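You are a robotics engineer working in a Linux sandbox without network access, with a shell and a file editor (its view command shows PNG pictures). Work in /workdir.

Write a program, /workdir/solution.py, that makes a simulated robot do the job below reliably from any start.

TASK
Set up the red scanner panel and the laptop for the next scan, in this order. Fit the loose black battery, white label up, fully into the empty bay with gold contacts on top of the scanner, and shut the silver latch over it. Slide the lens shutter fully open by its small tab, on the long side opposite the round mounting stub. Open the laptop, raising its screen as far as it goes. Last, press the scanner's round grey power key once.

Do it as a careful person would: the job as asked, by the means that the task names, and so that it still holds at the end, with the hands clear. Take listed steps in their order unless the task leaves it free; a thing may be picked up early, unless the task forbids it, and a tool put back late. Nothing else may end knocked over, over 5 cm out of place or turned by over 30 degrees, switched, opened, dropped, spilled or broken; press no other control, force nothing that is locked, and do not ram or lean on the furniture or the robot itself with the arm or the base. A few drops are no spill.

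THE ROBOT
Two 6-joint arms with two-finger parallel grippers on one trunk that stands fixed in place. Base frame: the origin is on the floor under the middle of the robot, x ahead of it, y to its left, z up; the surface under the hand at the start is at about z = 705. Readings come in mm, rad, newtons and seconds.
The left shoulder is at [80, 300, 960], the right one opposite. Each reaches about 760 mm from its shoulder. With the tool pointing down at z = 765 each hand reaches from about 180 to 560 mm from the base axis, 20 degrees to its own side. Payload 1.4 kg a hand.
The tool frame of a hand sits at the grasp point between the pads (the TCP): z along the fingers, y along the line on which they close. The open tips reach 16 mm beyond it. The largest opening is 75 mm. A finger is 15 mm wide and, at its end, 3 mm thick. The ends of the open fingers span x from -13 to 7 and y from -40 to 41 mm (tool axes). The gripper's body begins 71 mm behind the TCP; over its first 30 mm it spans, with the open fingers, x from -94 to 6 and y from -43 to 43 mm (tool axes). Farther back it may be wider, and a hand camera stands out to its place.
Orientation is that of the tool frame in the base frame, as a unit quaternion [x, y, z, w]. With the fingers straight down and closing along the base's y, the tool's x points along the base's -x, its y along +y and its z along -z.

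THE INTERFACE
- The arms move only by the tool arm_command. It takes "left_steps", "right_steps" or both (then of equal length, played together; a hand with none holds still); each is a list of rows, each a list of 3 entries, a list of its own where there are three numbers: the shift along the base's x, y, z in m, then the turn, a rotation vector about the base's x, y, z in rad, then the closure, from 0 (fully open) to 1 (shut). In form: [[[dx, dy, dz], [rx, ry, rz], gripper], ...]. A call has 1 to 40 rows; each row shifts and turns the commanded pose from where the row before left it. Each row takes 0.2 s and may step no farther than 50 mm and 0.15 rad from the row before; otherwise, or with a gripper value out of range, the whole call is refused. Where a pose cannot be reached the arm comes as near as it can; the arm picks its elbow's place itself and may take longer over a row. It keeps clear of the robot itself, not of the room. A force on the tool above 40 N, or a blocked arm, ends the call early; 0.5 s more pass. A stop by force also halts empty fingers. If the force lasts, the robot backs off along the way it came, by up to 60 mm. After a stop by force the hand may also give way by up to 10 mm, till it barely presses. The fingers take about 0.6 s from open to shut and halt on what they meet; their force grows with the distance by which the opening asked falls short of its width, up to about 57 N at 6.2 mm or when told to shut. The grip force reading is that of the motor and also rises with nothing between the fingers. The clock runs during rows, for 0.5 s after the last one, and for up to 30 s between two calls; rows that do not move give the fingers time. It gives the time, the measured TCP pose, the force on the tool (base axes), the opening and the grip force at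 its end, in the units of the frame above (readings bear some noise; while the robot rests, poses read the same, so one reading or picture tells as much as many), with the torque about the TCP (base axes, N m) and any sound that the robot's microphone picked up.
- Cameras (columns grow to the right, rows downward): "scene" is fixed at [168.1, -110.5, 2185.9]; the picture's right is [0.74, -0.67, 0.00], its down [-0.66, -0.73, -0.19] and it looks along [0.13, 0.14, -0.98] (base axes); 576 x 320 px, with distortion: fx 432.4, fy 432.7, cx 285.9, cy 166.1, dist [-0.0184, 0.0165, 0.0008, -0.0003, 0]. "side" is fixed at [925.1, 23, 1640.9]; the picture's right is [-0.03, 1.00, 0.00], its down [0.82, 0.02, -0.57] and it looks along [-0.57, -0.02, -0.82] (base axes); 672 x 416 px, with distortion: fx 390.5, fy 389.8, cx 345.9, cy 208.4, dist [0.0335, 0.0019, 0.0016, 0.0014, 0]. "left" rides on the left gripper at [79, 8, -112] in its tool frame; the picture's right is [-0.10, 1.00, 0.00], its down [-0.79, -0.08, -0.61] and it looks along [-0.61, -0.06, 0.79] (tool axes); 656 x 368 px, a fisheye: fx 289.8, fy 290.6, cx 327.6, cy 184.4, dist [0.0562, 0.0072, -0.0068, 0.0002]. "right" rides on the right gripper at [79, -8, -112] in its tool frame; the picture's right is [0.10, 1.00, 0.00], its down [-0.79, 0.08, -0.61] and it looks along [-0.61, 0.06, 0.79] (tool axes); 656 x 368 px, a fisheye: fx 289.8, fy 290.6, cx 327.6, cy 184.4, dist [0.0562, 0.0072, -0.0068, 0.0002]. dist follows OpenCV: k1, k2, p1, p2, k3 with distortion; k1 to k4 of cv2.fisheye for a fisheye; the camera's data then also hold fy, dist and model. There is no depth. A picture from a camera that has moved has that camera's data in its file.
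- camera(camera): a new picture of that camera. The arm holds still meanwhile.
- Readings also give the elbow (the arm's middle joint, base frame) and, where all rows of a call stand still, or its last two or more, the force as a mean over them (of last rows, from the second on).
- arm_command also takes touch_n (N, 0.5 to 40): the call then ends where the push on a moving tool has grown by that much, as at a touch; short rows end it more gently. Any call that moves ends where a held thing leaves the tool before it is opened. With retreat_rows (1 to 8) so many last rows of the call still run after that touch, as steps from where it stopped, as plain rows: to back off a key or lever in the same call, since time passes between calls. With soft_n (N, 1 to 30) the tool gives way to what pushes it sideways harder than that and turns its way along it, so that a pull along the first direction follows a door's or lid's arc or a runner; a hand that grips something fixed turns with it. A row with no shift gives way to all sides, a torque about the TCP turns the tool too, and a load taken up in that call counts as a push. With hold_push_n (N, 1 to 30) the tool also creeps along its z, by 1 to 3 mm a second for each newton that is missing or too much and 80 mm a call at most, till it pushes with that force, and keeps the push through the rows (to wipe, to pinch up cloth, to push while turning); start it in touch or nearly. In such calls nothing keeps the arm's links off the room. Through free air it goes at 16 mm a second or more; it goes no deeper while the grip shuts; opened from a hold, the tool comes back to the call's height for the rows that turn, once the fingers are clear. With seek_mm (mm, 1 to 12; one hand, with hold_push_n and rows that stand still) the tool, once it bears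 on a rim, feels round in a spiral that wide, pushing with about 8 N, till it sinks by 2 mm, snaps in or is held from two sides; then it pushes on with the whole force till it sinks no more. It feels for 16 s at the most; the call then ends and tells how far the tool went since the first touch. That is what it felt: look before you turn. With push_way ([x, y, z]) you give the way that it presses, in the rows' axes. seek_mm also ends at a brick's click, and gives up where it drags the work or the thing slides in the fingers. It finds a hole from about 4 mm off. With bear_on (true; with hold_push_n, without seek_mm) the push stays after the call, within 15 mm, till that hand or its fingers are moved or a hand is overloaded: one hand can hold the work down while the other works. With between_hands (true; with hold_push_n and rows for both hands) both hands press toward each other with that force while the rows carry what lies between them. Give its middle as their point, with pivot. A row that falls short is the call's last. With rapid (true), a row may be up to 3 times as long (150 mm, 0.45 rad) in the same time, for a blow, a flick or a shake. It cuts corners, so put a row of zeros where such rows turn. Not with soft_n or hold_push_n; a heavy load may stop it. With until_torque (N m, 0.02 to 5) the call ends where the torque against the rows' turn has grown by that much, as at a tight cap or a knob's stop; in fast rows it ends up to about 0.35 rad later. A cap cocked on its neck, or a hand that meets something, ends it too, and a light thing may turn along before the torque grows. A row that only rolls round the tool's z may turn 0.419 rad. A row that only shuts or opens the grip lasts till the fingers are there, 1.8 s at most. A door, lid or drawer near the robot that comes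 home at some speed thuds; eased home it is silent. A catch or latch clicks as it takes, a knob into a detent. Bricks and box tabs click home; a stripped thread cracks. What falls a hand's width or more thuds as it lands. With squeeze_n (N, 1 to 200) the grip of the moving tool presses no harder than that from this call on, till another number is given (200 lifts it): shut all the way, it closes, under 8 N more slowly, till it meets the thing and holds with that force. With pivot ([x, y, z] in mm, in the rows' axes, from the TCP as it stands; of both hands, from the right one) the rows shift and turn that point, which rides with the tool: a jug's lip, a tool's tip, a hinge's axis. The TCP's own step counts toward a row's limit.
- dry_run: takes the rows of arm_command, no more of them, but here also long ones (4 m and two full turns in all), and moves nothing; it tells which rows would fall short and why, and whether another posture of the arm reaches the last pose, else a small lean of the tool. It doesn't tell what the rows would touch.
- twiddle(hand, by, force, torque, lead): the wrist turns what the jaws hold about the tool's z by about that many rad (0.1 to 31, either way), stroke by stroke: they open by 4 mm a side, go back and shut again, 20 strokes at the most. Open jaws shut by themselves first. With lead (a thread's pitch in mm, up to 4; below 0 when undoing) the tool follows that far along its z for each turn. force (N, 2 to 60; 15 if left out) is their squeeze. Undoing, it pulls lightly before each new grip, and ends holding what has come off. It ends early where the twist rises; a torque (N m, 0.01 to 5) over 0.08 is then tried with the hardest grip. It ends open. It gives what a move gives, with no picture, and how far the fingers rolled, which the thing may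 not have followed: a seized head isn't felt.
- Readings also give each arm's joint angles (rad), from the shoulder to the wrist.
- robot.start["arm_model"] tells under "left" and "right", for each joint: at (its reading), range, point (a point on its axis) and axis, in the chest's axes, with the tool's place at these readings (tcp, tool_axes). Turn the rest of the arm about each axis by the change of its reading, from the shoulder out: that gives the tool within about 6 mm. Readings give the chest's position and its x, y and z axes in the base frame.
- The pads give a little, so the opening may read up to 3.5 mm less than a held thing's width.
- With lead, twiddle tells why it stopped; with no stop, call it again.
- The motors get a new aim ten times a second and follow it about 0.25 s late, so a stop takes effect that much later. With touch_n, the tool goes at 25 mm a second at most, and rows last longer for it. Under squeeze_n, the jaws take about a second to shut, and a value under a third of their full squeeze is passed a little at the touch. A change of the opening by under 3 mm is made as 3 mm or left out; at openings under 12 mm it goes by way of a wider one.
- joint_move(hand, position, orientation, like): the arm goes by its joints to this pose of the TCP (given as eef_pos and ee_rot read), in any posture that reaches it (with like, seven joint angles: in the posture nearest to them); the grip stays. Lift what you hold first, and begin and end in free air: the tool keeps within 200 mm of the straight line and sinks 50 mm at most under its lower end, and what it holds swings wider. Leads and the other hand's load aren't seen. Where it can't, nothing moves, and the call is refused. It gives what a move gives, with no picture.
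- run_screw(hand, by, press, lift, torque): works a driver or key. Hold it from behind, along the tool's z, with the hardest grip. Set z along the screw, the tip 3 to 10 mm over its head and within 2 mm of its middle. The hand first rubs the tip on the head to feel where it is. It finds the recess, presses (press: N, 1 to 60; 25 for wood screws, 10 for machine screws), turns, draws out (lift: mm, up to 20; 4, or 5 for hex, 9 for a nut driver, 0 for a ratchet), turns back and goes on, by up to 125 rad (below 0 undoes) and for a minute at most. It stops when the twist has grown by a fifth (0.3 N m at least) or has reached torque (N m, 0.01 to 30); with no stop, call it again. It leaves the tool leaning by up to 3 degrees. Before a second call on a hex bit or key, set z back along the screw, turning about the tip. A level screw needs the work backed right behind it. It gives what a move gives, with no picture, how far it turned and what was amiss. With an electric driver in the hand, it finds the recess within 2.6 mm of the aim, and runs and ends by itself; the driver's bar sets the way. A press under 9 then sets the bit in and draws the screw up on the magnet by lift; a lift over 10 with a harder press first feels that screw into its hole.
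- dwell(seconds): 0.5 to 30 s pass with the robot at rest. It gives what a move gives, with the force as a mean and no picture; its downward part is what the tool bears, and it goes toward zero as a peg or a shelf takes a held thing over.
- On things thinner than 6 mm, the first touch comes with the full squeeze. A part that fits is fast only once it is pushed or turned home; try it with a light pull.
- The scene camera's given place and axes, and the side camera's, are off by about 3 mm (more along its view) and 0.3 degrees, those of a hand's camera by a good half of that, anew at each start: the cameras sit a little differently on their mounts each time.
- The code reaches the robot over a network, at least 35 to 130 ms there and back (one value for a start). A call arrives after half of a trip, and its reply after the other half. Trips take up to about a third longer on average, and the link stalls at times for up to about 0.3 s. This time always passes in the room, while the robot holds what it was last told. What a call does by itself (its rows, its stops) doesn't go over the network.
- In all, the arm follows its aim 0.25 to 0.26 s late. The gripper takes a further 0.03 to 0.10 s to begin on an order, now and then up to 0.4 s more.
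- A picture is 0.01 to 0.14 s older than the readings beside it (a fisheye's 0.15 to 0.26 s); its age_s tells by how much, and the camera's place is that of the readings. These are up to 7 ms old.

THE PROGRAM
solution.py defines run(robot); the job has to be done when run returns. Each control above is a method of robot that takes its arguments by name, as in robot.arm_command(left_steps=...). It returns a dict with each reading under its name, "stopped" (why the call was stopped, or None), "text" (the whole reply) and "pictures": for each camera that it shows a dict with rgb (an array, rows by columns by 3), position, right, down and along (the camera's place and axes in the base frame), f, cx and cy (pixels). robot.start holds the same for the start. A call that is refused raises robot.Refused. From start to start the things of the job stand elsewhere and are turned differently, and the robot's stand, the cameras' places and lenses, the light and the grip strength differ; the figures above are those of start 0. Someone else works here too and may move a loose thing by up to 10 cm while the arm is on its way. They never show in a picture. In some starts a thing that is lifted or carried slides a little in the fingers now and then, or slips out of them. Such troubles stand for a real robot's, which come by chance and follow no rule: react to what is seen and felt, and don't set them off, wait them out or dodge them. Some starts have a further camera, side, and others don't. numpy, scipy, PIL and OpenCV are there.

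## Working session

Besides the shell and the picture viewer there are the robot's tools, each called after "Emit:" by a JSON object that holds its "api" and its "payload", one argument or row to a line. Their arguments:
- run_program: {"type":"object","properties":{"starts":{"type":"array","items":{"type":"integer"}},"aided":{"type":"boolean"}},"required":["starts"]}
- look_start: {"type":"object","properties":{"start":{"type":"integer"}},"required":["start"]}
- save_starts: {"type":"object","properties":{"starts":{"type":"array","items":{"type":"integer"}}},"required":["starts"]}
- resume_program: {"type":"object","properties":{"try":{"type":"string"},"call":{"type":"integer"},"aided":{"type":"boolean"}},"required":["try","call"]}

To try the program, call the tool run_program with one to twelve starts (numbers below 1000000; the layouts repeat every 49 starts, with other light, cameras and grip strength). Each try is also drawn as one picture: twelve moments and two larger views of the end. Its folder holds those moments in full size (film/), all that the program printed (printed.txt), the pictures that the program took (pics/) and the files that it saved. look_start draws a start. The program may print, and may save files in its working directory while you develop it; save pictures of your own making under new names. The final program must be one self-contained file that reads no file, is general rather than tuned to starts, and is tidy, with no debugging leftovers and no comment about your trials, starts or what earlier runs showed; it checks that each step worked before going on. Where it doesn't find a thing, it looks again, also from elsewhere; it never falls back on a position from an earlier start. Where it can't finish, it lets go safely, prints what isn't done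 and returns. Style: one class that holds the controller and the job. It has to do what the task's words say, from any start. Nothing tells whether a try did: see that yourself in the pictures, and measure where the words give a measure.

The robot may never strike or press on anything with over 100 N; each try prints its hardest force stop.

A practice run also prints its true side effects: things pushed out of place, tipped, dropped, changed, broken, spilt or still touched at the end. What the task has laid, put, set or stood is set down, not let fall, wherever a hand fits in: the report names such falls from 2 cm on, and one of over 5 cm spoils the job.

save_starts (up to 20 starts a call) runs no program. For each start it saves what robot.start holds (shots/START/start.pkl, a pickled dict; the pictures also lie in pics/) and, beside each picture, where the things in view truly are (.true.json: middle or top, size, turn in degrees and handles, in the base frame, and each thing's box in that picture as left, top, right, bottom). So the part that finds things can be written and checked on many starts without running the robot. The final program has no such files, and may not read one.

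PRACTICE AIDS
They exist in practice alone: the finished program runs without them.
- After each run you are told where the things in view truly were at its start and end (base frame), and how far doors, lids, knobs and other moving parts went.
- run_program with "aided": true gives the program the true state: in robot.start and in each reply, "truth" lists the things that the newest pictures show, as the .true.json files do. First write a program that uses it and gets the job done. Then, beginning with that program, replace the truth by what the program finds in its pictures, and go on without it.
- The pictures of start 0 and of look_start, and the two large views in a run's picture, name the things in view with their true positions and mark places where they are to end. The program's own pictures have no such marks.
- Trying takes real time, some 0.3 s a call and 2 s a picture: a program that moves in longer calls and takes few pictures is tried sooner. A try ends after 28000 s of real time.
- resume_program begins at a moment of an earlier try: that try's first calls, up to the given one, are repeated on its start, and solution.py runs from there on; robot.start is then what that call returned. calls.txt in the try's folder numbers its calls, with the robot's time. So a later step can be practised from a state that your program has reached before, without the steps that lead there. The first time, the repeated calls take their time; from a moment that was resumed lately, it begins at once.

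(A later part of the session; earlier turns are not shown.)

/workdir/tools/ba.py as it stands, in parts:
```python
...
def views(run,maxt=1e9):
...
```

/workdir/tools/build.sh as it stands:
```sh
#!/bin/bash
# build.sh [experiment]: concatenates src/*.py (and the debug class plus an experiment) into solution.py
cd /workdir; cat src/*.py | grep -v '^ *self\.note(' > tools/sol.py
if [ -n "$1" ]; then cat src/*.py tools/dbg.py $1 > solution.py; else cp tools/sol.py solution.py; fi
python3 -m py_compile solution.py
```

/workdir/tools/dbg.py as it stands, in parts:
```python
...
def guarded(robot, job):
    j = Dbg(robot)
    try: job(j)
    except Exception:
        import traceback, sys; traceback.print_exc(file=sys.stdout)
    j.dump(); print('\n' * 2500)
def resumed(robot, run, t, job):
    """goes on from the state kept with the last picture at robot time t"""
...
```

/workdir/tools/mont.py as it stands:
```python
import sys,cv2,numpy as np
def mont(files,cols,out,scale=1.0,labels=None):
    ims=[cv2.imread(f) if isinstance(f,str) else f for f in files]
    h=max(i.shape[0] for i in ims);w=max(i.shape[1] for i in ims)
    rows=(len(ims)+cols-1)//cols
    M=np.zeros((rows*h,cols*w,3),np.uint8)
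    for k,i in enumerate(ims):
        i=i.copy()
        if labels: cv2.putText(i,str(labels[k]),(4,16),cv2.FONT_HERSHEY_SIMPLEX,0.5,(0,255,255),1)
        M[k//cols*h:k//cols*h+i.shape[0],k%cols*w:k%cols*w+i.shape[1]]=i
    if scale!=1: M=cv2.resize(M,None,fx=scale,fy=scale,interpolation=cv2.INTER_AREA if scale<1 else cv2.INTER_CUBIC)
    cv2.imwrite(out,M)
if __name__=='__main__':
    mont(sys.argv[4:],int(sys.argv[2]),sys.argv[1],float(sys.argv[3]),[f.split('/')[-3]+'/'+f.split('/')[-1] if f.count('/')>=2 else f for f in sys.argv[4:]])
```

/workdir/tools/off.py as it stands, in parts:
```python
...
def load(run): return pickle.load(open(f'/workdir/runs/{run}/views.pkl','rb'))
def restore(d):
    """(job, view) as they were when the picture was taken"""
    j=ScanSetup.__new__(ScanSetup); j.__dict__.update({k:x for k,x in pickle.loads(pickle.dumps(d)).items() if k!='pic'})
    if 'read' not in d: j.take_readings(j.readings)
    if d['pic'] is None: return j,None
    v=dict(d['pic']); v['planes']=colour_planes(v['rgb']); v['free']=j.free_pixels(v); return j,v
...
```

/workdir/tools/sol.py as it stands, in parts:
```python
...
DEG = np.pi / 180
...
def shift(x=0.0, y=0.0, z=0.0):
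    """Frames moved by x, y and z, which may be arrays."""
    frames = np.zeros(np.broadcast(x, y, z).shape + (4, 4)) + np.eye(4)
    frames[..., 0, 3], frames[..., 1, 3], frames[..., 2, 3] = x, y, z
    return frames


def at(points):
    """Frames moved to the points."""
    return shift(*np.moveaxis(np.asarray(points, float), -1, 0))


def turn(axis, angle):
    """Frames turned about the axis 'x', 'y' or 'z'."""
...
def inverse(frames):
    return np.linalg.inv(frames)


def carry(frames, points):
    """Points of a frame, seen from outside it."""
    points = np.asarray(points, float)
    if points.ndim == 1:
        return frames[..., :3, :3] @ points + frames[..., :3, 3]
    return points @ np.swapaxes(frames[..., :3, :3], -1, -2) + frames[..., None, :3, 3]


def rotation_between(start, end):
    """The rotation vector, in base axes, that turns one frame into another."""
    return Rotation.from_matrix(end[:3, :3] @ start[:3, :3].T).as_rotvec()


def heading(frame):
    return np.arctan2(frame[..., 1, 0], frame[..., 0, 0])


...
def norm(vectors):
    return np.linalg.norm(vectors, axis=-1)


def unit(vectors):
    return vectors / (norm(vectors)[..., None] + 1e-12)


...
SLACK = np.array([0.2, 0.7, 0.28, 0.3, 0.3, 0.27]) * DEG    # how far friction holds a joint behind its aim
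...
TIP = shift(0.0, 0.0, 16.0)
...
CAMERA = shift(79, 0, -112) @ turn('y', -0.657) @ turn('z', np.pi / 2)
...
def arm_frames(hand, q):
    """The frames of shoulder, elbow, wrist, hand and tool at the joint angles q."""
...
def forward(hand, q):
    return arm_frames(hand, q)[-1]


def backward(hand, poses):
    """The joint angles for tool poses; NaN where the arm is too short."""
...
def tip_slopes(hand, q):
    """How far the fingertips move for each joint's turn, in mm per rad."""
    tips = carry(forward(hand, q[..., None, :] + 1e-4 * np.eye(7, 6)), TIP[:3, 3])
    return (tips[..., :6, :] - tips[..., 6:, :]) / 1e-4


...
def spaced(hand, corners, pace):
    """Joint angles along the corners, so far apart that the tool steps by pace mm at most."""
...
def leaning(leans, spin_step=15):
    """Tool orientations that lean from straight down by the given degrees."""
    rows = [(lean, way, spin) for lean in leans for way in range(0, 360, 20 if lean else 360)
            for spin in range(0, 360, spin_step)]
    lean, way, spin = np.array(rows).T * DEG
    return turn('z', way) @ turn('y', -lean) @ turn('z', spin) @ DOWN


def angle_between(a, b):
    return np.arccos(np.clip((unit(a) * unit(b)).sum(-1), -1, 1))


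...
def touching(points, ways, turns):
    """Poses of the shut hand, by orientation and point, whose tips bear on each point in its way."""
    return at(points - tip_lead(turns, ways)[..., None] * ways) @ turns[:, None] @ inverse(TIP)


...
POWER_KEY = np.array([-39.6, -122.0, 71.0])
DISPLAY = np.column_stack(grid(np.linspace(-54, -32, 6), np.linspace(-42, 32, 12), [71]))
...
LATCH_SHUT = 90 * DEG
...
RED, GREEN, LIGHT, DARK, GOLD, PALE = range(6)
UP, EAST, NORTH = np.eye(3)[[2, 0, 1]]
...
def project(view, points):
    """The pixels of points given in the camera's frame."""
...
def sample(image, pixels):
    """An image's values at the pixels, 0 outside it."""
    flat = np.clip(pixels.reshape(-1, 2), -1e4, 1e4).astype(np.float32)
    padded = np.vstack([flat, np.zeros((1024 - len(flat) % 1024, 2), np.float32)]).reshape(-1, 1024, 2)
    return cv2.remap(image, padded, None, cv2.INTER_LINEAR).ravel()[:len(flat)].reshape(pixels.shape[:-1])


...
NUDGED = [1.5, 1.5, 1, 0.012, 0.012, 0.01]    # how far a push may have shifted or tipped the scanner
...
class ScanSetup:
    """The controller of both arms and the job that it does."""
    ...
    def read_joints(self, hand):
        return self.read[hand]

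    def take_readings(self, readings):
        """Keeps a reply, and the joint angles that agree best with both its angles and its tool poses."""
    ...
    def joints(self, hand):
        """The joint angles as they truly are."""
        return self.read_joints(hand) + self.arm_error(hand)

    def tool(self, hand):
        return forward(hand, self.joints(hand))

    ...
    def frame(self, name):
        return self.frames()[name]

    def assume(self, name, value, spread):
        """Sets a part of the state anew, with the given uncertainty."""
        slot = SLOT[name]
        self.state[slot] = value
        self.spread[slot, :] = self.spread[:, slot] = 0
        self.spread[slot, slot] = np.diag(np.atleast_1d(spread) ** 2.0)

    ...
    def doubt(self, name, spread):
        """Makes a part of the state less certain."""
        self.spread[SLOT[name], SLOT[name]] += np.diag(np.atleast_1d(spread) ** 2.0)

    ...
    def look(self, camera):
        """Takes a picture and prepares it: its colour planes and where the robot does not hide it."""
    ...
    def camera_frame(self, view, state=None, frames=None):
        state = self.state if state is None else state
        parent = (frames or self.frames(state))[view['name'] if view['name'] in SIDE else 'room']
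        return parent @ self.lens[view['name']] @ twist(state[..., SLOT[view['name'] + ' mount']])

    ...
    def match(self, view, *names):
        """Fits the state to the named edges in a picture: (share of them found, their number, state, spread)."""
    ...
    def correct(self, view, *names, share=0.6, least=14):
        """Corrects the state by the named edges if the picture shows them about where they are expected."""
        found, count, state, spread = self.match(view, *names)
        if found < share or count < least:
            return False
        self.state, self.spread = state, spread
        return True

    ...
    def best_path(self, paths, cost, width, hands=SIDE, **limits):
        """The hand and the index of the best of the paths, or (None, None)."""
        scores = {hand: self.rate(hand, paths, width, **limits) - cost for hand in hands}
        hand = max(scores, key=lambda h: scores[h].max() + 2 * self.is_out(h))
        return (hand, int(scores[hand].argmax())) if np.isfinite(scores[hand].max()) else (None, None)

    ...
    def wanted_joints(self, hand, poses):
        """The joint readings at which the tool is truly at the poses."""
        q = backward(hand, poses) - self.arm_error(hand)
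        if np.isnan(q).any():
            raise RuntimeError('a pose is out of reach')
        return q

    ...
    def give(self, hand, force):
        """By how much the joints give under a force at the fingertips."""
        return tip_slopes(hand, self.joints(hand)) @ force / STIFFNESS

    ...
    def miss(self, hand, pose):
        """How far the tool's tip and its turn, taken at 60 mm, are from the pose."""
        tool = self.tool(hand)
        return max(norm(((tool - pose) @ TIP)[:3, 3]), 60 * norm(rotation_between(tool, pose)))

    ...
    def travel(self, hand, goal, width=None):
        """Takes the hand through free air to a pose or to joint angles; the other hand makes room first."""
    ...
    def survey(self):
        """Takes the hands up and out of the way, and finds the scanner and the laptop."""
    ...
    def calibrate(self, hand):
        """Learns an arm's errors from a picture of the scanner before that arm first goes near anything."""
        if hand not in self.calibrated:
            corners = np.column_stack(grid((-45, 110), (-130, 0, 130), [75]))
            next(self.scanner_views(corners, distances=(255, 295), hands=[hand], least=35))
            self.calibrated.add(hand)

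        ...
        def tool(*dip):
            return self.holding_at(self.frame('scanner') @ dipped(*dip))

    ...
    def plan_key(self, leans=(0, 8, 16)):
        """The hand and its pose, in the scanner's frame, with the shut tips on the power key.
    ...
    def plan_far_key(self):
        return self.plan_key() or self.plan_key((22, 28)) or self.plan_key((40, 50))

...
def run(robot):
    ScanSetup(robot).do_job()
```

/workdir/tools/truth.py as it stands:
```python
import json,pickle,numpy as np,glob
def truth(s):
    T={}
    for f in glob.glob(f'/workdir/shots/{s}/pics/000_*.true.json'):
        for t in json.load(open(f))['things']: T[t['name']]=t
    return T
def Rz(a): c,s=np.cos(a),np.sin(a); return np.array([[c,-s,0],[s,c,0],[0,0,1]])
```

```bash
cd /workdir; tools/py <<'EOF'
import pickle, re, subprocess, glob, os
from off import *
for r in sorted(glob.glob('/workdir/runs/0[34][0-9]_*')):
    n=os.path.basename(r)
    if n[:3] not in ('039','040','042'): continue
    L=subprocess.run(['/workdir/tools/pr',n,'200'],capture_output=True,text=True).stdout.split('\n')
    T=pickle.load(open(r+'/calls.pkl','rb'))
    for i,l in enumerate(L):
        m=re.match(r'key (\d+) (\w) t(\d+)',l)
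        if not m: continue
        tc=[float(x.split()[1]) for x in L[i:i+4] if 'HEARD' in x]
        if not tc: print(n,'no click'); continue
        k=int(np.argmin([abs(t[1]-tc[0]) for t in T])); hand,t,aim,read,F,_,_=T[k]
        s=tip_slopes(hand,read)
        d=[x for x in L[i:i+9] if x.startswith('display')][:1]
        print(n,m.group(1),hand[0],'lever z',s[:,2].round(),'q',(read/DEG).round(),'lag',((aim-read)/DEG).round(1),d[0][10:32] if d else '')
EOF
```

```text
039_start164 16 l lever z [   0. -587. -337.  -86.   31.  -12.] q [  31.   72.   37.   55.   87. -113.] lag [ 0.   2.3  0.8  1.2 -0.7  0.2]  [0.16 0.17 0.29] t316
039_start174 0 r lever z [   0. -330. -172.   38.  -16.    1.] q [ 14.  37. 101.  41.  89.  18.] lag [ 0.5  2.3  0.7 -1.9  0.5  0.6]  [0.12 0.18 0.34] t357
039_start176 16 r lever z [   0. -563. -326.  -81.  -58.   11.] q [ 25.  64.  54.  46.  84. 104.] lag [-0.1  3.   0.6  2.   1.5 -0.4]  [0.12 0.12 0.24] t468
039_start183 16 r lever z [   0. -568. -330.  -84.  -46.   12.] q [ 22.  65.  52.  47.  88. 105.] lag [0.4 1.9 2.4 1.7 0.7 0.1]  [0.08 0.11 0.24] t262
039_start194 16 l lever z [   0. -567. -328.  -82.   44.  -11.] q [  32.   65.   52.   47.   91. -107.] lag [ 0.1  2.4  1.6  1.4 -1.3  0.5]  [0.15 0.16 0.34] t424
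040_start204 16 r lever z [   0. -547. -315.  -74.  -50.   11.] q [-6. 61. 59. 44. 87. 98.] lag [ 0.3  2.2  0.9  1.7  0.5 -0.3]  [0.01 0.02 0.09] t277
040_start204 16 r lever z [   0. -545. -313.  -72.  -51.   11.] q [-6. 61. 59. 44. 87. 98.] lag [ 0.2  2.6  0.5  2.2  0.7 -0.2]  [0.01 0.02 0.11] t291
040_start204 16 r lever z [   0. -546. -313.  -71.  -52.   11.] q [-6. 62. 58. 45. 87. 98.] lag [ 0.2  2.   1.4  1.7  0.8 -0.2]  [0.11 0.12 0.31] t306
040_start223 0 r lever z [   0. -330. -170.   39.  -17.    1.] q [ 13.  37. 100.  42.  89.  18.] lag [ 0.4  2.2  1.1 -2.3  0.2  0.5]  [0.13 0.18 0.3 ] t310
040_start225 16 r lever z [   0. -577. -335.  -87.   47.  -12.] q [  33.   67.   48.   48.   92. -108.] lag [ 0.3  2.3  1.4  2.6 -1.7  0.3]  [0.12 0.13 0.28] t424
040_start243 16 l lever z [   0. -584. -336.  -86.  -40.   11.] q [ 26.  70.  41.  53.  90. 114.] lag [-0.1  3.4 -0.2  3.   0.7 -0.3]  [0.11 0.14 0.27] t435
042_start248 0 r lever z [   0. -489. -260.  -15.  -48.    1.] q [41. 60. 57. 61. 89. 98.] lag [0.2 3.3 0.5 0.5 1.  0.1]  [0.12 0.13 0.28] t216
042_start255 0 l lever z [   0. -470. -240.    5.  -55.   -2.] q [49. 61. 57. 65. 87. 96.] lag [ 0.3  3.6 -0.6  0.9  1.1 -0.2]  [0.12 0.14 0.3 ] t389
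042_start257 0 r lever z [   0. -289. -157.   39.  -14.    0.] q [ 20.  30. 113.  37.  90.  19.] lag [ 0.1  2.6  1.4 -2.8  0.7  0.2]  [0.1  0.12 0.24] t347
042_start262 16 l lever z [   0. -584. -335.  -84.  -36.   12.] q [ 24.  71.  39.  54.  91. 110.] lag [-0.1  1.8  3.2  0.7  0.9 -0. ]  [0.08 0.1  0.19] t347
042_start265 0 r lever z [   0. -423. -208.   31.  -15.    0.] q [25. 55. 68. 55. 91. 23.] lag [ 0.4  2.3  1.3 -1.7  0.8  0.2]  [0.12 0.18 0.33] t342
042_start269 16 l lever z [   0. -579. -333.  -83.  -46.   12.] q [ 20.  69.  43.  51.  88. 103.] lag [ 0.2  2.1  2.1  1.3  1.1 -0.2]  [-0.    0.    0.01] t
042_start269 16 l lever z [   0. -579. -332.  -82.  -47.   12.] q [ 20.  70.  42.  52.  88. 103.] lag [ 0.2  2.4  0.7  2.2  0.9 -0. ]  [0.09 0.12 0.23] t287
042_start283 0 r lever z [   0. -263. -147.   42.  -19.    0.] q [ 25.  26. 119.  35.  89.  22.] lag [ 0.8  2.4  1.5 -3.   0.6  0.9]  [0.13 0.16 0.33] t347
042_start285 0 r lever z [   0. -315. -152.   58.   -9.   -1.] q [12. 38. 99. 46. 90. 12.] lag [ 0.   2.9  0.4 -1.5  0.3  0.2]  [0.12 0.13 0.21] t378
042_start293 0 l lever z [   0. -357. -196.   17.  -33.   -1.] q [64. 38. 99. 43. 92. 66.] lag [ 0.6  2.3  1.8 -1.3  1.6  0.8]  [0.13 0.13 0.25] t326
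```

```bash
cd /workdir; grep -n "camera" runs/042_start269/calls.txt | sed -n 48,53p; grep -n " 219.1 " runs/028_start134/calls.txt; sed -n 205,216p runs/042_start269/calls.txt
cat > exp/keylib.py <<'EOF'
def key_trials(j, hand, pose, presses, releases, rounds):
    j.closure[hand] = 1.0
    def peek():
        view = ScanSetup.look(j, hand); ScanSetup.correct(j, view, 'scanner')
        for camera in ('side', 'scene', None):
            pixels = project(view, carry(inverse(j.camera_frame(view)) @ j.frame('scanner'), DISPLAY))
            blue = -sample(view['planes'][GOLD], pixels)[sample(view['free'], pixels) > 0.9]
            if len(blue) > 5: break
            view = ScanSetup.look(j, camera)
        return np.median(blue) > 0.06
    def raw(aims, **o):
        q = np.vstack([j.aim[hand], aims]); poses = forward(hand, q)
        rows = [[((b - a)[:3, 3] / 1000).tolist(), rotation_between(a, b).tolist(), j.closure[hand]] for a, b in zip(poses, poses[1:])]
        ScanSetup.take_readings(j, j.robot.arm_command(**{hand + '_steps': rows}, **o))
        for aim in q[1:]:
            j.trail[hand] = np.clip(j.trail[hand] + aim - j.aim[hand], -SLACK, SLACK); j.aim[hand] = aim
        if j.readings['stopped'] or 'out of reach' in j.readings['text']:
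            j.aim[hand], j.trail[hand] = j.read_joints(hand), np.zeros(6); return False
        return True
    def ramp(corners, pace, still=1):
        q = spaced(hand, np.vstack([j.aim[hand], corners]), pace)[1:]
        return np.vstack([q] + [q[-1]] * still)
    def settle(pose, within, n):
        for _ in range(n):
            if j.miss(hand, pose) > within: raw(ramp(j.aims(hand, [pose]), 12))
    j.travel(hand, j.frame('scanner') @ shift(z=45) @ pose, 0)
    settle(j.frame('scanner') @ shift(z=22) @ pose, 1.5, 3)
    lit = peek(); P, R = {k: '' for k in presses}, {k: '' for k in releases}; n = 0
    print('levers', tip_slopes(hand, j.joints(hand))[:, 2].round())
    for r in range(rounds):
      for name, press in presses.items():
        rel = list(releases)[(n + r * (len(presses) % len(releases) == 0)) % len(releases)]; n += 1
        down = j.frame('scanner') @ shift(z=-2) @ pose
        hover = j.wanted_joints(hand, shift(z=35) @ down)
        j.heard = ''
        env = dict(j=j, hand=hand, down=down, raw=raw, ramp=ramp, settle=settle, up=j.give(hand, UP))
        ok = press(**env); heard = j.heard
        mid = peek(); F = j.readings[hand + '_ft_force']; z = (j.tool(hand) - down)[2, 3]
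        ok2 = releases[rel](**env)
        j.doubt('scanner', NUDGED)
        raw(ramp([hover], 30, 2))
        settle(shift(z=22) @ down, 2.5, 2)
        end = peek()
        P[name] += ('.' if mid != lit else 'X' if 'click' in heard else '0') + ('' if ok else 's') + ('2' if heard.count('click') > 1 else '')
        R[rel] += ('.' if mid == end else 'X') + ('' if ok2 else 's')
        print('T', name, rel, 'z %.1f' % z, F, mid != lit, mid == end, ok, ok2, j.heard); lit = end
    for k, v in {**P, **R}.items(): print('SUM %-10s %2d %s' % (k, v.count('X'), v))

def p_ramp(pace, force, start=12, axis=False):
    def f(j, hand, down, raw, ramp, settle, up):
        way = UP
        if axis: way = unit((arm_frames(hand, j.joints(hand))[3] - j.tool(hand) @ TIP)[:3, 3]); way = way / way[2]
        settle(at(start * way) @ down, 1.5, 3)
        aims = j.aims(hand, [down]); return raw(ramp(aims + [aims[-1] - j.give(hand, force * way)], pace))
    return f
def p_hold(force):
    def f(j, hand, down, raw, ramp, settle, up):
        settle(shift(z=7) @ down, 1.5, 3)
        raw([j.aim[hand]] * 8, hold_push_n=force, push_way=[0, 0, -1], bear_on=True)
        j.aim[hand] = j.read_joints(hand); return True
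    return f
def r_lift(height, inward, wrist=0.0):
    def f(j, hand, down, raw, ramp, settle, up):
        aim = forward(hand, j.aim[hand])
        way = unit((arm_frames(hand, j.aim[hand])[0] - aim)[:3, 3] * [1, 1, 0])
        top = backward(hand, at(height * UP + inward * way) @ aim)
        top[3:5] += wrist * unit(tip_slopes(hand, j.aim[hand])[3:5, 2])
        return raw([top] * 3, rapid=True)
    return f
EOF
cat exp/keylib.py > exp/e17.py; cat >> exp/e17.py <<'EOF'
def run(robot): resumed(robot, '028_start134', 219.1, job)
def job(j):
    j.face, j.rolls = 'label', [np.pi]
    hand, pose = j.plan_far_key()
    print(hand, angle_between(pose[:3, 2], -UP) / DEG)
    key_trials(j, hand, pose, {'now': p_ramp(6, 5), 'slow': p_ramp(1.5, 5, 7), 'fast': p_ramp(14, 8), 'axis': p_ramp(6, 6, axis=True),
                               'axisfast': p_ramp(12, 9, axis=True), 'hold': p_hold(6)},
               {'lift': r_lift(115, 20), 'liftwrist': r_lift(90, 20, 0.2), 'liftout': r_lift(115, -0), 'liftin': r_lift(100, 70), 'wrist': r_lift(40, 10, 0.3)}, 12)
EOF
tools/build.sh exp/e17.py
```

```text
206:206 256.8 s camera
207:207 256.8 s camera
209:209 260.9 s camera
212:212 263.4 s camera
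219:219 272.1 s camera
221:221 273.6 s camera
168:168 219.1 s arm_command
169:169 219.1 s camera
205 256.7 s camera
206 256.8 s camera
207 256.8 s camera
208 260.9 s arm_command
209 260.9 s camera
210 262.4 s arm_command
211 263.3 s arm_command
212 263.4 s camera
213 264.4 s arm_command
214 265.3 s arm_command
215 266.3 s arm_command
216 269.0 s arm_command
```

Emit:
{"api": "resume_program", "payload": {
  "try": "028_start134",
  "call": 168
}}

```text
start 134: the program ran to its end; ended at 232 s after 13 calls; force stops 0; side effects: none; picture: runs/043_start134/film.png
truly, at the start (base frame, mm): red scanner panel middle [603.0, -156.0, 755.0], turned 162.0 degrees; battery latch middle [598.0, -210.0, 811.0], turned to 90.0 degrees (shut 0.0, open 90.0); lens shutter middle [488.0, -105.0, 742.0], slid to 0.0 (shut 0.0, open 34.0); laptop lid middle [410.0, 287.0, 815.0], turned to 30.0 degrees (shut 0.0, open 110.0); scanner power key middle [678.0, -52.0, 775.0], slid to -0.0 (shut 0.0, open 2.0); laptop space key middle [354.0, 248.0, 738.0], slid to -0.0 (shut 0.0, open 2.0); laptop middle [382.0, 264.0, 725.0], turned 3.0 degrees; laptop enter key middle [490.0, 292.0, 738.0], slid to -0.0 (shut 0.0, open 2.0); battery pack middle [350.0, -150.0, 720.0], turned 0.0 degrees; laptop power key middle [584.0, 384.0, 738.0], slid to -0.0 (shut 0.0, open 2.0); keyboard enter key middle [481.0, 575.0, 807.0], slid to -0.0 (shut 0.0, open 2.0); keyboard middle [407.0, 588.0, 798.0], turned 0.0 degrees; scanner scan key middle [666.0, -90.0, 775.0], slid to -0.0 (shut 0.0, open 2.0); computer mouse middle [651.0, 563.0, 802.0], turned 8.0 degrees; monitor middle [461.0, 769.0, 1022.0], turned -10.0 degrees
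truly, at the end (base frame, mm): red scanner panel middle [604.0, -158.0, 754.0], turned 162.0 degrees; battery latch middle [622.0, -254.0, 807.0], turned to 0.0 degrees (shut 0.0, open 90.0); lens shutter middle [478.0, -138.0, 745.0], slid to 34.0 (shut 0.0, open 34.0); laptop lid middle [401.0, 492.0, 848.0], turned to 129.9 degrees (shut 0.0, open 110.0); scanner power key middle [680.0, -55.0, 776.0], slid to -0.0 (shut 0.0, open 2.0); scanner scan key middle [668.0, -93.0, 775.0], slid to -0.0 (shut 0.0, open 2.0); battery pack middle [615.0, -272.0, 785.0], turned 162.0 degrees; keyboard middle [407.0, 588.0, 798.0], turned 0.0 degrees; monitor middle [461.0, 769.0, 1022.0], turned -10.0 degrees; laptop escape key middle [234.0, 338.0, 738.0], slid to -0.0 (shut 0.0, open 2.0); keyboard enter key middle [481.0, 575.0, 807.0], slid to -0.0 (shut 0.0, open 2.0); laptop enter key middle [490.0, 292.0, 738.0], slid to -0.0 (shut 0.0, open 2.0); laptop space key middle [354.0, 248.0, 738.0], slid to -0.0 (shut 0.0, open 2.0); laptop middle [381.0, 264.0, 725.0], turned 3.0 degrees; video cord middle [292.0, 816.0, 790.0]
truly, parts that move: battery latch turns from 0 (shut) to 90 (open) degrees: 90 at the start, -0 to 90 on the way, 0 at the end; lens shutter slides from 0 (shut) to 34 (open) mm: 0 at the start, 0 to 34 on the way, 34 at the end; laptop lid turns from 0 (shut) to 110 (open) degrees: 30 at the start, 30 to 130 on the way, 129.9 at the end; scanner power key slides from 0 (shut) to 2 (open) mm: -0 at the start, -0 to 1.5 on the way, -0 at the end; laptop space key slides from 0 (shut) to 2 (open) mm: -0 at the start, -0 to -0 on the way, -0 at the end; laptop enter key slides from 0 (shut) to 2 (open) mm: -0 at the start, -0 to -0 on the way, -0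 at the end; laptop power key slides from 0 (shut) to 2 (open) mm: -0 at the start, -0 to -0 on the way, -0 at the end; keyboard enter key slides from 0 (shut) to 2 (open) mm: -0 at the start, -0 to -0 on the way, -0 at the end
```

```bash
cd /workdir; r=$(ls runs | tail -1); tools/pr $r 150 | grep -v "^T \|HEARD\|see " | head -30; tools/pr $r 150 | grep "^T " | head -14
```

```text
/workdir/runs/043_start134
right 40.00000000013657
levers [   0. -645. -405. -160.   -0.  -27.]
Traceback (most recent call last):
  File "solution.py", line 1997, in resumed
    try: job(j)
         ~~~^^^
  File "solution.py", line 2075, in job
    key_trials(j, hand, pose, {'now': p_ramp(6, 5), 'slow': p_ramp(1.5, 5, 7), 'fast': p_ramp(14, 8), 'axis': p_ramp(6, 6, axis=True),
    ~~~~~~~~~~^^^^^^^^^^^^^^^^^^^^^^^^^^^^^^^^^^^^^^^^^^^^^^^^^^^^^^^^^^^^^^^^^^^^^^^^^^^^^^^^^^^^^^^^^^^^^^^^^^^^^^^^^^^^^^^^^^^^^^^^
  File "solution.py", line 2037, in key_trials
    ok = press(**env); heard = j.heard
  File "solution.py", line 2054, in f
    aims = j.aims(hand, [down]); return raw(ramp(aims + [aims[-1] - j.give(hand, force * way)], pace))
                                        ~~~^^^^^^^^^^^^^^^^^^^^^^^^^^^^^^^^^^^^^^^^^^^^^^^^^^^^^^^^^^^
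  File "solution.py", line 2014, in raw
    ScanSetup.take_readings(j, j.robot.arm_command(**{hand + '_steps': rows}, **o))
                               ~~~~~~~~~~~~~~~~~~~^^^^^^^^^^^^^^^^^^^^^^^^^^^^^^^^
Refused: the rows must be a list of 1 to 40 entries
T now lift z 0.3 [0.7, -0.1, 8.1] True True True True click
```

```bash
cd /workdir; ls runs/043_start134 runs/043_start134/film; python3 - <<'EOF'
from PIL import Image
import glob
fs=sorted(glob.glob('/workdir/runs/043_start134/pics/*'))
print(fs[-6:])
EOF
```

```text
runs/043_start134:
calls.pkl
calls.txt
film
film.png
pics
printed.txt
solution.py
views.pkl

runs/043_start134/film:
00_0s.png
01_18s.png
02_36s.png
03_53s.png
04_73s.png
05_91s.png
06_102s.png
07_125s.png
08_146s.png
09_174s.png
10_205s.png
11_232s.png
['/workdir/runs/043_start134/pics/202_right.json', '/workdir/runs/043_start134/pics/202_right.png', '/workdir/runs/043_start134/pics/205_right.json', '/workdir/runs/043_start134/pics/205_right.png', '/workdir/runs/043_start134/pics/209_right.json', '/workdir/runs/043_start134/pics/209_right.png']
```

View /workdir/runs/043_start134/film.png

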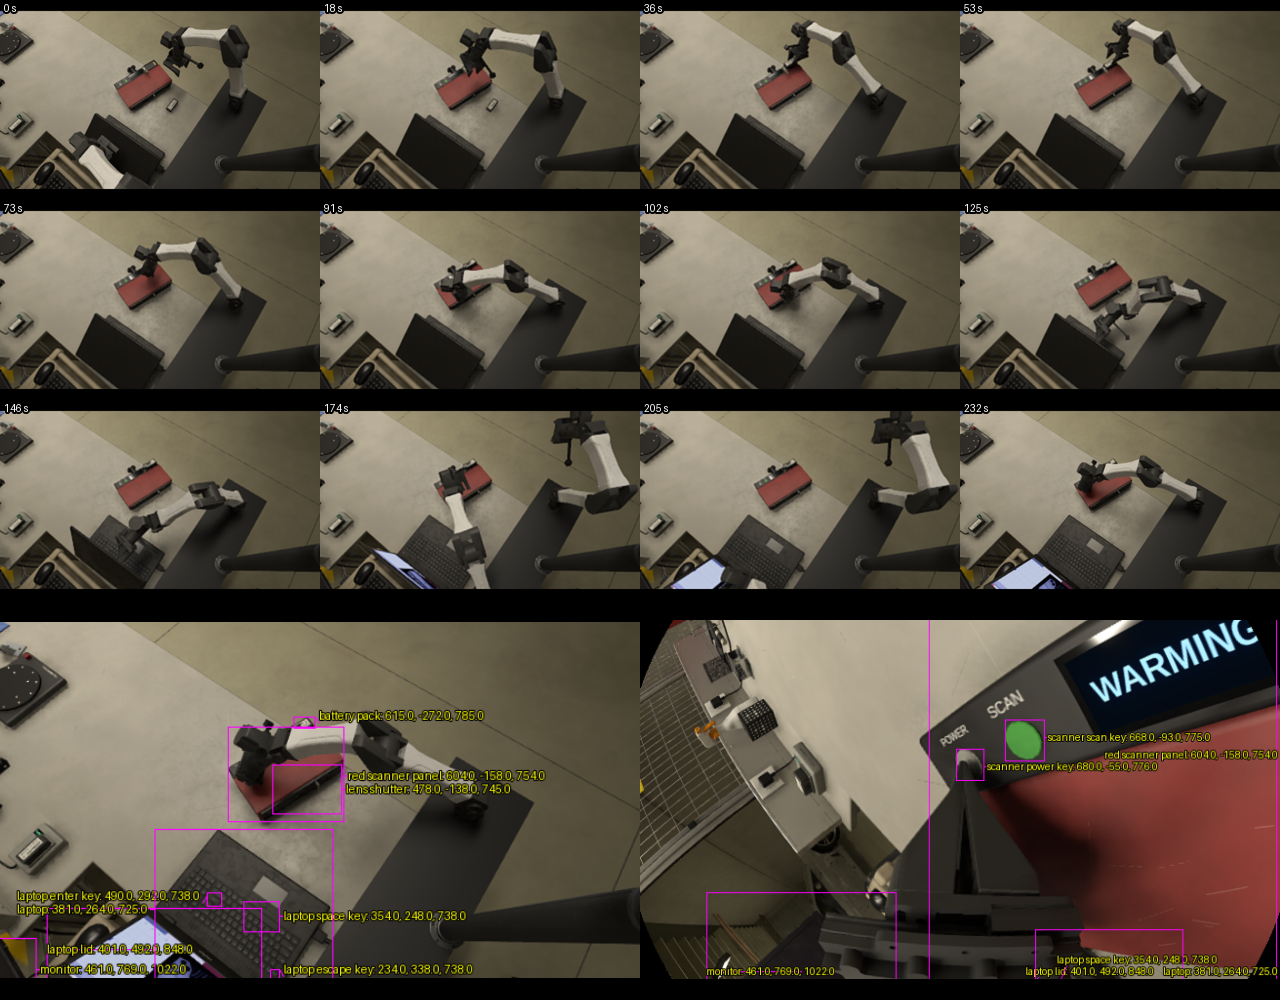

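```bash
cd /workdir; python3 - <<'EOF'
s=open('exp/keylib.py').read()
s=s.replace("""        ScanSetup.take_readings(j, j.robot.arm_command(**{hand + '_steps': rows}, **o))
""","""        for k in range(0, len(rows), 40): ScanSetup.take_readings(j, j.robot.arm_command(**{hand + '_steps': rows[k:k + 40]}, **o))
""")
open('exp/keylib.py','w').write(s)
EOF
cat exp/keylib.py > exp/e17.py; cat >> exp/e17.py <<'EOF'
def run(robot): resumed(robot, '042_start269', 260.9, job)
def job(j):
    hand, pose = j.plan_key((30,))
    print(hand, angle_between(pose[:3, 2], -UP) / DEG)
    key_trials(j, hand, pose, {'now': p_ramp(6, 5), 'slow': p_ramp(1.5, 5, 7), 'fast': p_ramp(14, 8), 'axis': p_ramp(6, 6, axis=True),
                               'axisfast': p_ramp(12, 9, axis=True), 'hold': p_hold(6)},
               {'lift': r_lift(115, 20), 'liftwrist': r_lift(90, 20, 0.2), 'liftout': r_lift(115, -0), 'liftin': r_lift(100, 70), 'wrist': r_lift(40, 10, 0.3)}, 12)
EOF
tools/build.sh exp/e17.py
```

```text
(no output)
```

Emit:
{"api": "resume_program", "payload": {
  "try": "042_start269",
  "call": 208
}}

```text
start 269: the program ran to its end; ended at 266 s after 8 calls; force stops 0; side effects: none; picture: runs/044_start269/film.png
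truly, at the start (base frame, mm): red scanner panel middle [481.0, 19.0, 755.0], turned 121.0 degrees; battery latch middle [442.0, -19.0, 811.0], turned to 90.0 degrees (shut 0.0, open 90.0); lens shutter middle [427.0, 133.0, 742.0], slid to 0.0 (shut 0.0, open 34.0); laptop lid middle [563.0, 549.0, 815.0], turned to 30.0 degrees (shut 0.0, open 110.0); scanner power key middle [605.0, 49.0, 775.0], slid to -0.0 (shut 0.0, open 2.0); battery pack middle [212.0, 283.0, 720.0], turned -45.0 degrees; laptop space key middle [497.0, 561.0, 738.0], slid to -0.0 (shut 0.0, open 2.0); laptop middle [527.0, 553.0, 725.0], turned -42.0 degrees; laptop enter key middle [624.0, 496.0, 738.0], slid to -0.0 (shut 0.0, open 2.0); scanner scan key middle [571.0, 28.0, 775.0], slid to -0.0 (shut 0.0, open 2.0); laptop escape key middle [475.0, 710.0, 738.0], slid to -0.0 (shut 0.0, open 2.0)
truly, at the end (base frame, mm): red scanner panel middle [481.0, 19.0, 755.0], turned 122.0 degrees; battery latch middle [432.0, -64.0, 811.0], turned to 0.0 degrees (shut 0.0, open 90.0); lens shutter middle [398.0, 115.0, 742.0], slid to 34.0 (shut 0.0, open 34.0); laptop lid middle [702.0, 701.0, 848.0], turned to 129.8 degrees (shut 0.0, open 110.0); scanner power key middle [606.0, 49.0, 775.0], slid to -0.0 (shut 0.0, open 2.0); scanner scan key middle [571.0, 28.0, 775.0], slid to -0.0 (shut 0.0, open 2.0); battery pack middle [415.0, -74.0, 789.0], turned 121.0 degrees
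truly, parts that move: battery latch turns from 0 (shut) to 90 (open) degrees: 90 at the start, -0 to 90 on the way, 0 at the end; lens shutter slides from 0 (shut) to 34 (open) mm: 0 at the start, 0 to 34 on the way, 34 at the end; laptop lid turns from 0 (shut) to 110 (open) degrees: 30 at the start, 30 to 130 on the way, 129.8 at the end; scanner power key slides from 0 (shut) to 2 (open) mm: -0 at the start, -0 to -0 on the way, -0 at the end; laptop space key slides from 0 (shut) to 2 (open) mm: -0 at the start, -0 to -0 on the way, -0 at the end; laptop enter key slides from 0 (shut) to 2 (open) mm: -0 at the start, -0 to -0 on the way, -0 at the end; scanner scan key slides from 0 (shut) to 2 (open) mm: -0 at the start, -0 to -0 on the way, -0 at the end; laptop escape key slides from 0 (shut) to 2 (open) mm: -0 at the start, -0 to -0 on the way, -0 at the end
```

```bash
cd /workdir; r=$(ls runs | tail -1); tools/pr $r 150 | grep -v "^T \|HEARD\|see " | tail -22; tools/pr $r 150 | grep "^T " | head -8
```

```text
  File "solution.py", line 2074, in job
    key_trials(j, hand, pose, {'now': p_ramp(6, 5), 'slow': p_ramp(1.5, 5, 7), 'fast': p_ramp(14, 8), 'axis': p_ramp(6, 6, axis=True),
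    ~~~~~~~~~~^^^^^^^^^^^^^^^^^^^^^^^^^^^^^^^^^^^^^^^^^^^^^^^^^^^^^^^^^^^^^^^^^^^^^^^^^^^^^^^^^^^^^^^^^^^^^^^^^^^^^^^^^^^^^^^^^^^^^^^^
                               'axisfast': p_ramp(12, 9, axis=True), 'hold': p_hold(6)},
                               ^^^^^^^^^^^^^^^^^^^^^^^^^^^^^^^^^^^^^^^^^^^^^^^^^^^^^^^^^
               {'lift': r_lift(115, 20), 'liftwrist': r_lift(90, 20, 0.2), 'liftout': r_lift(115, -0), 'liftin': r_lift(100, 70), 'wrist': r_lift(40, 
               ^^^^^^^^^^^^^^^^^^^^^^^^^^^^^^^^^^^^^^^^^^^^^^^^^^^^^^^^^^^^^^^^^^^^^^^^^^^^^^^^^^^^^^^^^^^^^^^^^^^^^^^^^^^^^^^^^^^^^^^^^^^^^^^^^^^^^^^
  File "solution.py", line 2028, in key_trials
    lit = peek(); P, R = {k: '' for k in presses}, {k: '' for k in releases}; n = 0
  File "solution.py", line 2009, in peek
    view = ScanSetup.look(j, camera)
  File "solution.py", line 645, in look
    view = dict(self.robot.camera(camera=camera)['pictures'][camera], name=camera)
                ~~~~~~~~~~~~~~~~~^^^^^^^^^^^^^^^
  File "solution.py", line 1933, in camera
    r = robot.camera(**kw)
           ~~~~~~~~~~~~^^
Refused: no such camera
```

```bash
cd /workdir; cat >> exp/keylib.py <<'EOF'
def seeing_pose(j, lean):
    scanner = j.frame('scanner')
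    turns = turn('z', -heading(scanner)) @ leaning((lean,))
    poses = touching(POWER_KEY, -UP[None], turns)
    right, down, _ = np.moveaxis(unit(carry(inverse(shift(z=10) @ poses[:, 0] @ CAMERA), DISPLAY)), -1, 0)
    shown = ((np.abs(right) < 0.8) & (np.abs(down) < 0.5) & (down < np.maximum(np.abs(right) - 0.25, 0))).mean(1)
    hand, index = j.best_path(scanner @ shift(z=np.array([45, 0])) @ poses, 100 * (shown < 0.3), 0, touch=('strip', 'scanner'), margin=2)
    print(hand, 'shown', shown[index])
    return hand, poses[index, 0]
EOF
cat exp/keylib.py > exp/e17.py; cat >> exp/e17.py <<'EOF'
def run(robot): resumed(robot, '042_start269', 260.9, job)
def job(j):
    hand, pose = seeing_pose(j, 30)
    key_trials(j, hand, pose, {'now': p_ramp(6, 5), 'slow': p_ramp(1.5, 5, 7), 'fast': p_ramp(14, 8), 'axis': p_ramp(6, 6, axis=True),
                               'axisfast': p_ramp(12, 9, axis=True), 'hold': p_hold(6)},
               {'lift': r_lift(115, 20), 'liftwrist': r_lift(90, 20, 0.2), 'liftout': r_lift(115, -0), 'liftin': r_lift(100, 70), 'wrist': r_lift(40, 10, 0.3)}, 12)
EOF
tools/build.sh exp/e17.py; cat tools/off.py | head -60; tools/py <<'EOF'
from off import *
import pickle
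exec(open('/workdir/exp/keylib.py').read())
V=pickle.load(open('/workdir/runs/042_start269/views.pkl','rb'))
d=[d for d in V if abs(d['readings']['t']-260.9)<0.06][0]
j=restore(d) if restore.__code__.co_argcount==1 else None
j = j[0] if isinstance(j,tuple) else j
for lean in (16,24,30,40):
    h,p=seeing_pose(j,lean); print(lean, tip_slopes(h,backward(h,j.frame('scanner')@p))[:,2].round())
EOF
```

```text
import sys,pickle,time; sys.path.insert(0,'/workdir/tools')
from sol import *
import sol
from truth import truth
from mont import mont
class Fake:
    def __init__(s,start): s.start=start; s.pics=dict(start['pictures'])
    def camera(s,camera): return {'pictures':{camera:s.pics[camera]}}
def shot(s): return ScanSetup(Fake(pickle.load(open(f'/workdir/shots/{s}/start.pkl','rb'))))
def true_frames(T):
    if not isinstance(T,dict): T=truth(T)
    P=lambda t:shift(*t['centre'][:2],TABLE)@turn('z',t['yaw']*DEG)
    return dict(scanner=P(T['red scanner panel']),battery=P(T['battery pack']),laptop=P(T['laptop'])@shift(30.3,137.65))
def diff(A,B): D=inverse(B)@A; return np.round([*D[:3,3],heading(D)/DEG],1)
def draw(j,view,names,k=1,g=0.6,crop=None):
    im=cv2.resize((255*(view['rgb'][...,::-1]/255.)**g*(0.75+0.25*view['free'][...,None])).astype(np.uint8),None,fx=k,fy=k,interpolation=cv2.INTER_CUBIC)
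    for n in names:
        e,px,nn,sc=j.visible_edges(view,EDGES[n],j.state)
        if not len(e): continue
        off,c=find_edges(view,e['colour'],px,nn,np.full(len(e),2.5))
        for p,o,cc in zip(px,off,c): cv2.circle(im,np.int32(np.round(((p+.5)*k-.5)*8)).tolist(),9,(0,255,0) if cc>0.035 and abs(o)<1.5 else (255,80,0),-1,cv2.LINE_AA,3)
    return im
def load(run): return pickle.load(open(f'/workdir/runs/{run}/views.pkl','rb'))
def restore(d):
    """(job, view) as they were when the picture was taken"""
    j=ScanSetup.__new__(ScanSetup); j.__dict__.update({k:x for k,x in pickle.loads(pickle.dumps(d)).items() if k!='pic'})
    if 'read' not in d: j.take_readings(j.readings)
    if d['pic'] is None: return j,None
    v=dict(d['pic']); v['planes']=colour_planes(v['rgb']); v['free']=j.free_pixels(v); return j,v
def ortho(j,view,frame,o,ex,ey,ur,vr,k=5,g=0.45,step=10):
    us=np.arange(ur[0],ur[1],1/k); vs=np.arange(vr[1],vr[0],-1/k); U,W=np.meshgrid(us,vs)
    P=np.array(o,float)+U[...,None]*np.array(ex,float)+W[...,None]*np.array(ey,float)
    im=cv2.remap(view['rgb'],project(view,carry(inverse(j.camera_frame(view))@frame,P.reshape(-1,3))).reshape(U.shape+(2,)).astype(np.float32),None,cv2.INTER_CUBIC)
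    im=im[...,::-1].astype(np.float32); im=(255*np.clip(im/max(np.percentile(im,97),1),0,1)**g).astype(np.uint8).copy()
    for u in range(int(np.ceil(ur[0]/step))*step,int(ur[1]),step):
        x=int((u-ur[0])*k); cv2.putText(im,str(u),(x-10,im.shape[0]-4),0,0.35,(255,0,0))
        for w in range(int(np.ceil(vr[0]/step))*step,int(vr[1]),step): cv2.circle(im,(x,int((vr[1]-w)*k)),1,(0,255,0),-1)
    for w in range(int(np.ceil(vr[0]/step))*step,int(vr[1]),step): cv2.putText(im,str(w),(0,int((vr[1]-w)*k)+3),0,0.35,(255,0,0))
    return im
left shown 0.8472222222222222
16 [   0. -580. -335.  -86.  -40.   12.]
left shown 0.375
24 [   0. -581. -349. -107.  -13.   18.]
left shown 0.4444444444444444
30 [   0. -581. -361. -129.   -5.   22.]
left shown 0.5138888888888888
40 [   0. -580. -355. -121.   32.    0.]
```

Emit:
{"api": "resume_program", "payload": {
  "try": "042_start269",
  "call": 208
}}

```text
start 269: the program ran to its end; ended at 1001 s after 635 calls; force stops 1, the hardest at 40 N; side effects: none; picture: runs/045_start269/film.png
truly, at the start (base frame, mm): red scanner panel middle [481.0, 19.0, 755.0], turned 121.0 degrees; battery latch middle [442.0, -19.0, 811.0], turned to 90.0 degrees (shut 0.0, open 90.0); lens shutter middle [427.0, 133.0, 742.0], slid to 0.0 (shut 0.0, open 34.0); laptop lid middle [563.0, 549.0, 815.0], turned to 30.0 degrees (shut 0.0, open 110.0); scanner power key middle [605.0, 49.0, 775.0], slid to -0.0 (shut 0.0, open 2.0); battery pack middle [212.0, 283.0, 720.0], turned -45.0 degrees; laptop space key middle [497.0, 561.0, 738.0], slid to -0.0 (shut 0.0, open 2.0); laptop middle [527.0, 553.0, 725.0], turned -42.0 degrees; laptop enter key middle [624.0, 496.0, 738.0], slid to -0.0 (shut 0.0, open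 2.0); scanner scan key middle [571.0, 28.0, 775.0], slid to -0.0 (shut 0.0, open 2.0); laptop escape key middle [475.0, 710.0, 738.0], slid to -0.0 (shut 0.0, open 2.0)
truly, at the end (base frame, mm): red scanner panel middle [481.0, 19.0, 755.0], turned 121.0 degrees; battery latch middle [432.0, -64.0, 811.0], turned to 0.0 degrees (shut 0.0, open 90.0); lens shutter middle [398.0, 115.0, 742.0], slid to 34.0 (shut 0.0, open 34.0); laptop lid middle [702.0, 701.0, 848.0], turned to 129.8 degrees (shut 0.0, open 110.0); scanner power key middle [606.0, 49.0, 775.0], slid to -0.0 (shut 0.0, open 2.0); scanner scan key middle [572.0, 28.0, 775.0], slid to -0.0 (shut 0.0, open 2.0); battery pack middle [415.0, -74.0, 789.0], turned 121.0 degrees
truly, parts that move: battery latch turns from 0 (shut) to 90 (open) degrees: 90 at the start, 0 to 90 on the way, 0 at the end; lens shutter slides from 0 (shut) to 34 (open) mm: 0 at the start, 0 to 34 on the way, 34 at the end; laptop lid turns from 0 (shut) to 110 (open) degrees: 30 at the start, 30 to 129.8 on the way, 129.8 at the end; scanner power key slides from 0 (shut) to 2 (open) mm: -0 at the start, -0 to 1.5 on the way, -0 at the end; laptop space key slides from 0 (shut) to 2 (open) mm: -0 at the start, -0 to -0 on the way, -0 at the end; laptop enter key slides from 0 (shut) to 2 (open) mm: -0 at the start, -0 to -0 on the way, -0 at the end; scanner scan key slides from 0 (shut) to 2 (open) mm: -0 at the start, -0 to -0 on the way, -0 at the end; laptop escape key slides from 0 (shut) to 2 (open) mm: -0 at the start, -0 to -0 on the way, -0 at the end
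```

```bash
cd /workdir; r=$(ls runs | tail -1); tools/pr $r 150 | grep -v "^T \|HEARD\|see " | tail -22; tools/pr $r 150 | grep "^T " | head -8
```

```text
/workdir/runs/045_start269
left shown 0.4444444444444444
levers [   0. -580. -364. -128.   -5.   22.]
SUM now         4 ..X..X..X..X
SUM slow        5 X....X.XX.2.X
SUM fast        0 ......s......
SUM axis        3 ..X..XX.....
SUM axisfast    5 XXX....X.X..
SUM hold        7 .X.X..XXXX.X
SUM lift        0 ...............
SUM liftwrist   2 ..X........X...
SUM liftout     1 ....X.........
SUM liftin      1 ......X.......
SUM wrist       3 X.......X...X.
T now lift z 0.1 [-1.6, 0.1, 7.5] True True True True click
T slow liftwrist z 1.7 [-0.1, 0.0, 6.0] False True True True click
T fast liftout z 1.6 [-0.4, 0.4, 9.0] True True True True click
T axis liftin z 2.4 [-5.5, 3.0, 6.5] True True True True click
T axisfast wrist z 1.8 [-4.2, 1.3, 9.3] False False True True click
T hold lift z 2.7 [-2.8, 1.2, 4.9] True True True True click
T now liftwrist z 1.9 [-5.8, 2.1, 7.2] True True True True click
T slow liftout z 2.1 [-4.0, 1.1, 8.1] True True True True click
```

```bash
cd /workdir; cat tools/plans.py | head -30; tools/build.sh; tools/py <<'EOF'
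from off import *
from plans import job
for s in range(49):
    j=job(s); j=j[0] if isinstance(j,tuple) else j
    j.assume('lid',130*DEG,0.01); j.assume('latch',LATCH_SHUT,0.01)
    p=j.plan_key()
    if not p: print(s,'none',end='; '); continue
    h,pose=p; sl=tip_slopes(h,backward(h,j.frame('scanner')@pose))[:,2]
    print(s,h[0],'%.0f'%(angle_between(pose[:3,2],-UP)/DEG),'%.0f/%.0f'%(norm(sl[3:]),-sl[1]),end='; ')
EOF
```

```text
"""offline: which plans exist per layout, and which drags would be chosen (drags are taken to go as planned)"""
from off import *
def rel(a,b):
    D=inverse(a)@b; return np.round([*D[:2,3],heading(D)/DEG])
def job(s):
    j=shot(s); F=true_frames(s); j.log=''
    for n in F: j.place(n,F[n],[1]*6)
    for h in SIDE: j.read[h]=PARK.copy()
    def drag(name,hand,point,hover,pose,opening,path,load):
        home=j.home.setdefault(name,j.frame(name)); C=FOOTING[name][0]
        j.place(name,j.frame(name)@path[-1],[1]*6)
        j.log+=' %s%s@%d>%s=%.1f'%(hand[0],np.round(point[:2]),round(np.arctan2(load[1],load[0])/DEG),rel(home@C,j.frame(name)@C),displacement(name,home,j.frame(name)))
    j.drag=drag
    return j
def step(j,tag,f,*a):
    t=time.time(); j.log=''
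    try:
        if f(*a) is False and len(a)==1: j.log+=' STUCK'
    except RuntimeError: j.log+=' NONE'
    return ' | %s%s%s'%(tag,j.log,'(%.0fs)'%(time.time()-t) if time.time()-t>4 else '') if j.log else ''
def carried(j,p):
    if not p: return ' NOCARRY'
    hand,g,goal=p
    j.place('battery',j.frame('scanner')@BAY if goal is None else goal,[1]*6,'scanner' if goal is None or goal[2,3]>745 else 'room')
    return ' %s%.0f%s'%(hand[0],np.arcsin(-GRASPS[g][2,0])/DEG,'' if goal is None else '>stop')
if __name__=='__main__':
  for s in map(int,sys.argv[1:]):
    j=job(s); o='%2d'%s; B=j.bring_within_reach; plans=j.plan_key,j.plan_shutter,j.plan_carry
    need=[bool(p()) for p in plans]
    if not need[2]:
0 l 0 44/344; 1 r 0 44/407; 2 r 0 44/417; 3 l 0 44/415; 4 l 0 44/372; 5 r 0 44/190; 6 r 0 44/272; 7 r 0 44/183; 8 none; 9 l 0 44/458; 10 r 0 44/310; 11 r 0 44/137; 12 r 0 44/288; 13 r 0 44/444; 14 l 0 44/297; 15 l 0 44/470; 16 r 0 44/487; 17 none; 18 none; 19 l 0 44/496; 20 r 0 44/421; 21 r 0 44/455; 22 l 0 44/454; 23 r 0 44/185; 24 l 16 97/579; 25 r 0 44/433; 26 l 0 44/334; 27 r 16 92/574; 28 r 0 44/188; 29 none; 30 l 0 44/258; 31 l 0 44/386; 32 l 0 44/330; 33 l 8 63/531; 34 r 16 84/543; 35 l 0 44/449; 36 none; 37 r 0 44/467; 38 r 0 44/262; 39 l 16 92/565; 40 r 0 44/318; 41 r 0 44/216; 42 r 0 44/179; 43 l 0 44/470; 44 r 0 44/194; 45 l 0 44/329; 46 l 0 44/392; 47 none; 48 l 0 44/352; 
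```

```bash
cd /workdir; cat exp/keylib.py > exp/e18.py; cat >> exp/e18.py <<'EOF'
def p_step(force, start):
    def f(j, hand, down, raw, ramp, settle, up):
        settle(shift(z=start) @ down, 1.5, 3)
        a = j.aims(hand, [down])[-1] - force * up
        return raw([a, a], rapid=True)
    return f
def run(robot): guarded(robot, job)
def job(j):
    j.survey()
    hand, pose = j.plan_far_key()
    j.calibrate(hand)
    hand, pose = seeing_pose(j, round(angle_between(pose[:3, 2], -UP) / DEG))
    j.calibrate(hand)
    key_trials(j, hand, pose, {'now': p_ramp(6, 5), 'f10': p_ramp(10, 8), 'f14': p_ramp(14, 8), 'f19': p_ramp(19, 9), 'step': p_step(7, 7)},
               {'lift': r_lift(115, 20)}, 10)
EOF
python3 - <<'EOF'
s=open('/workdir/exp/e18.py').read()
s=s.replace("; lit = end\n","; lit = end\n        if n == 5 and not any('.' in v for v in P.values()): return print('SUM no display')\n")
open('/workdir/exp/e18.py','w').write(s)
EOF
tools/build.sh exp/e18.py
```

```text
(no output)
```

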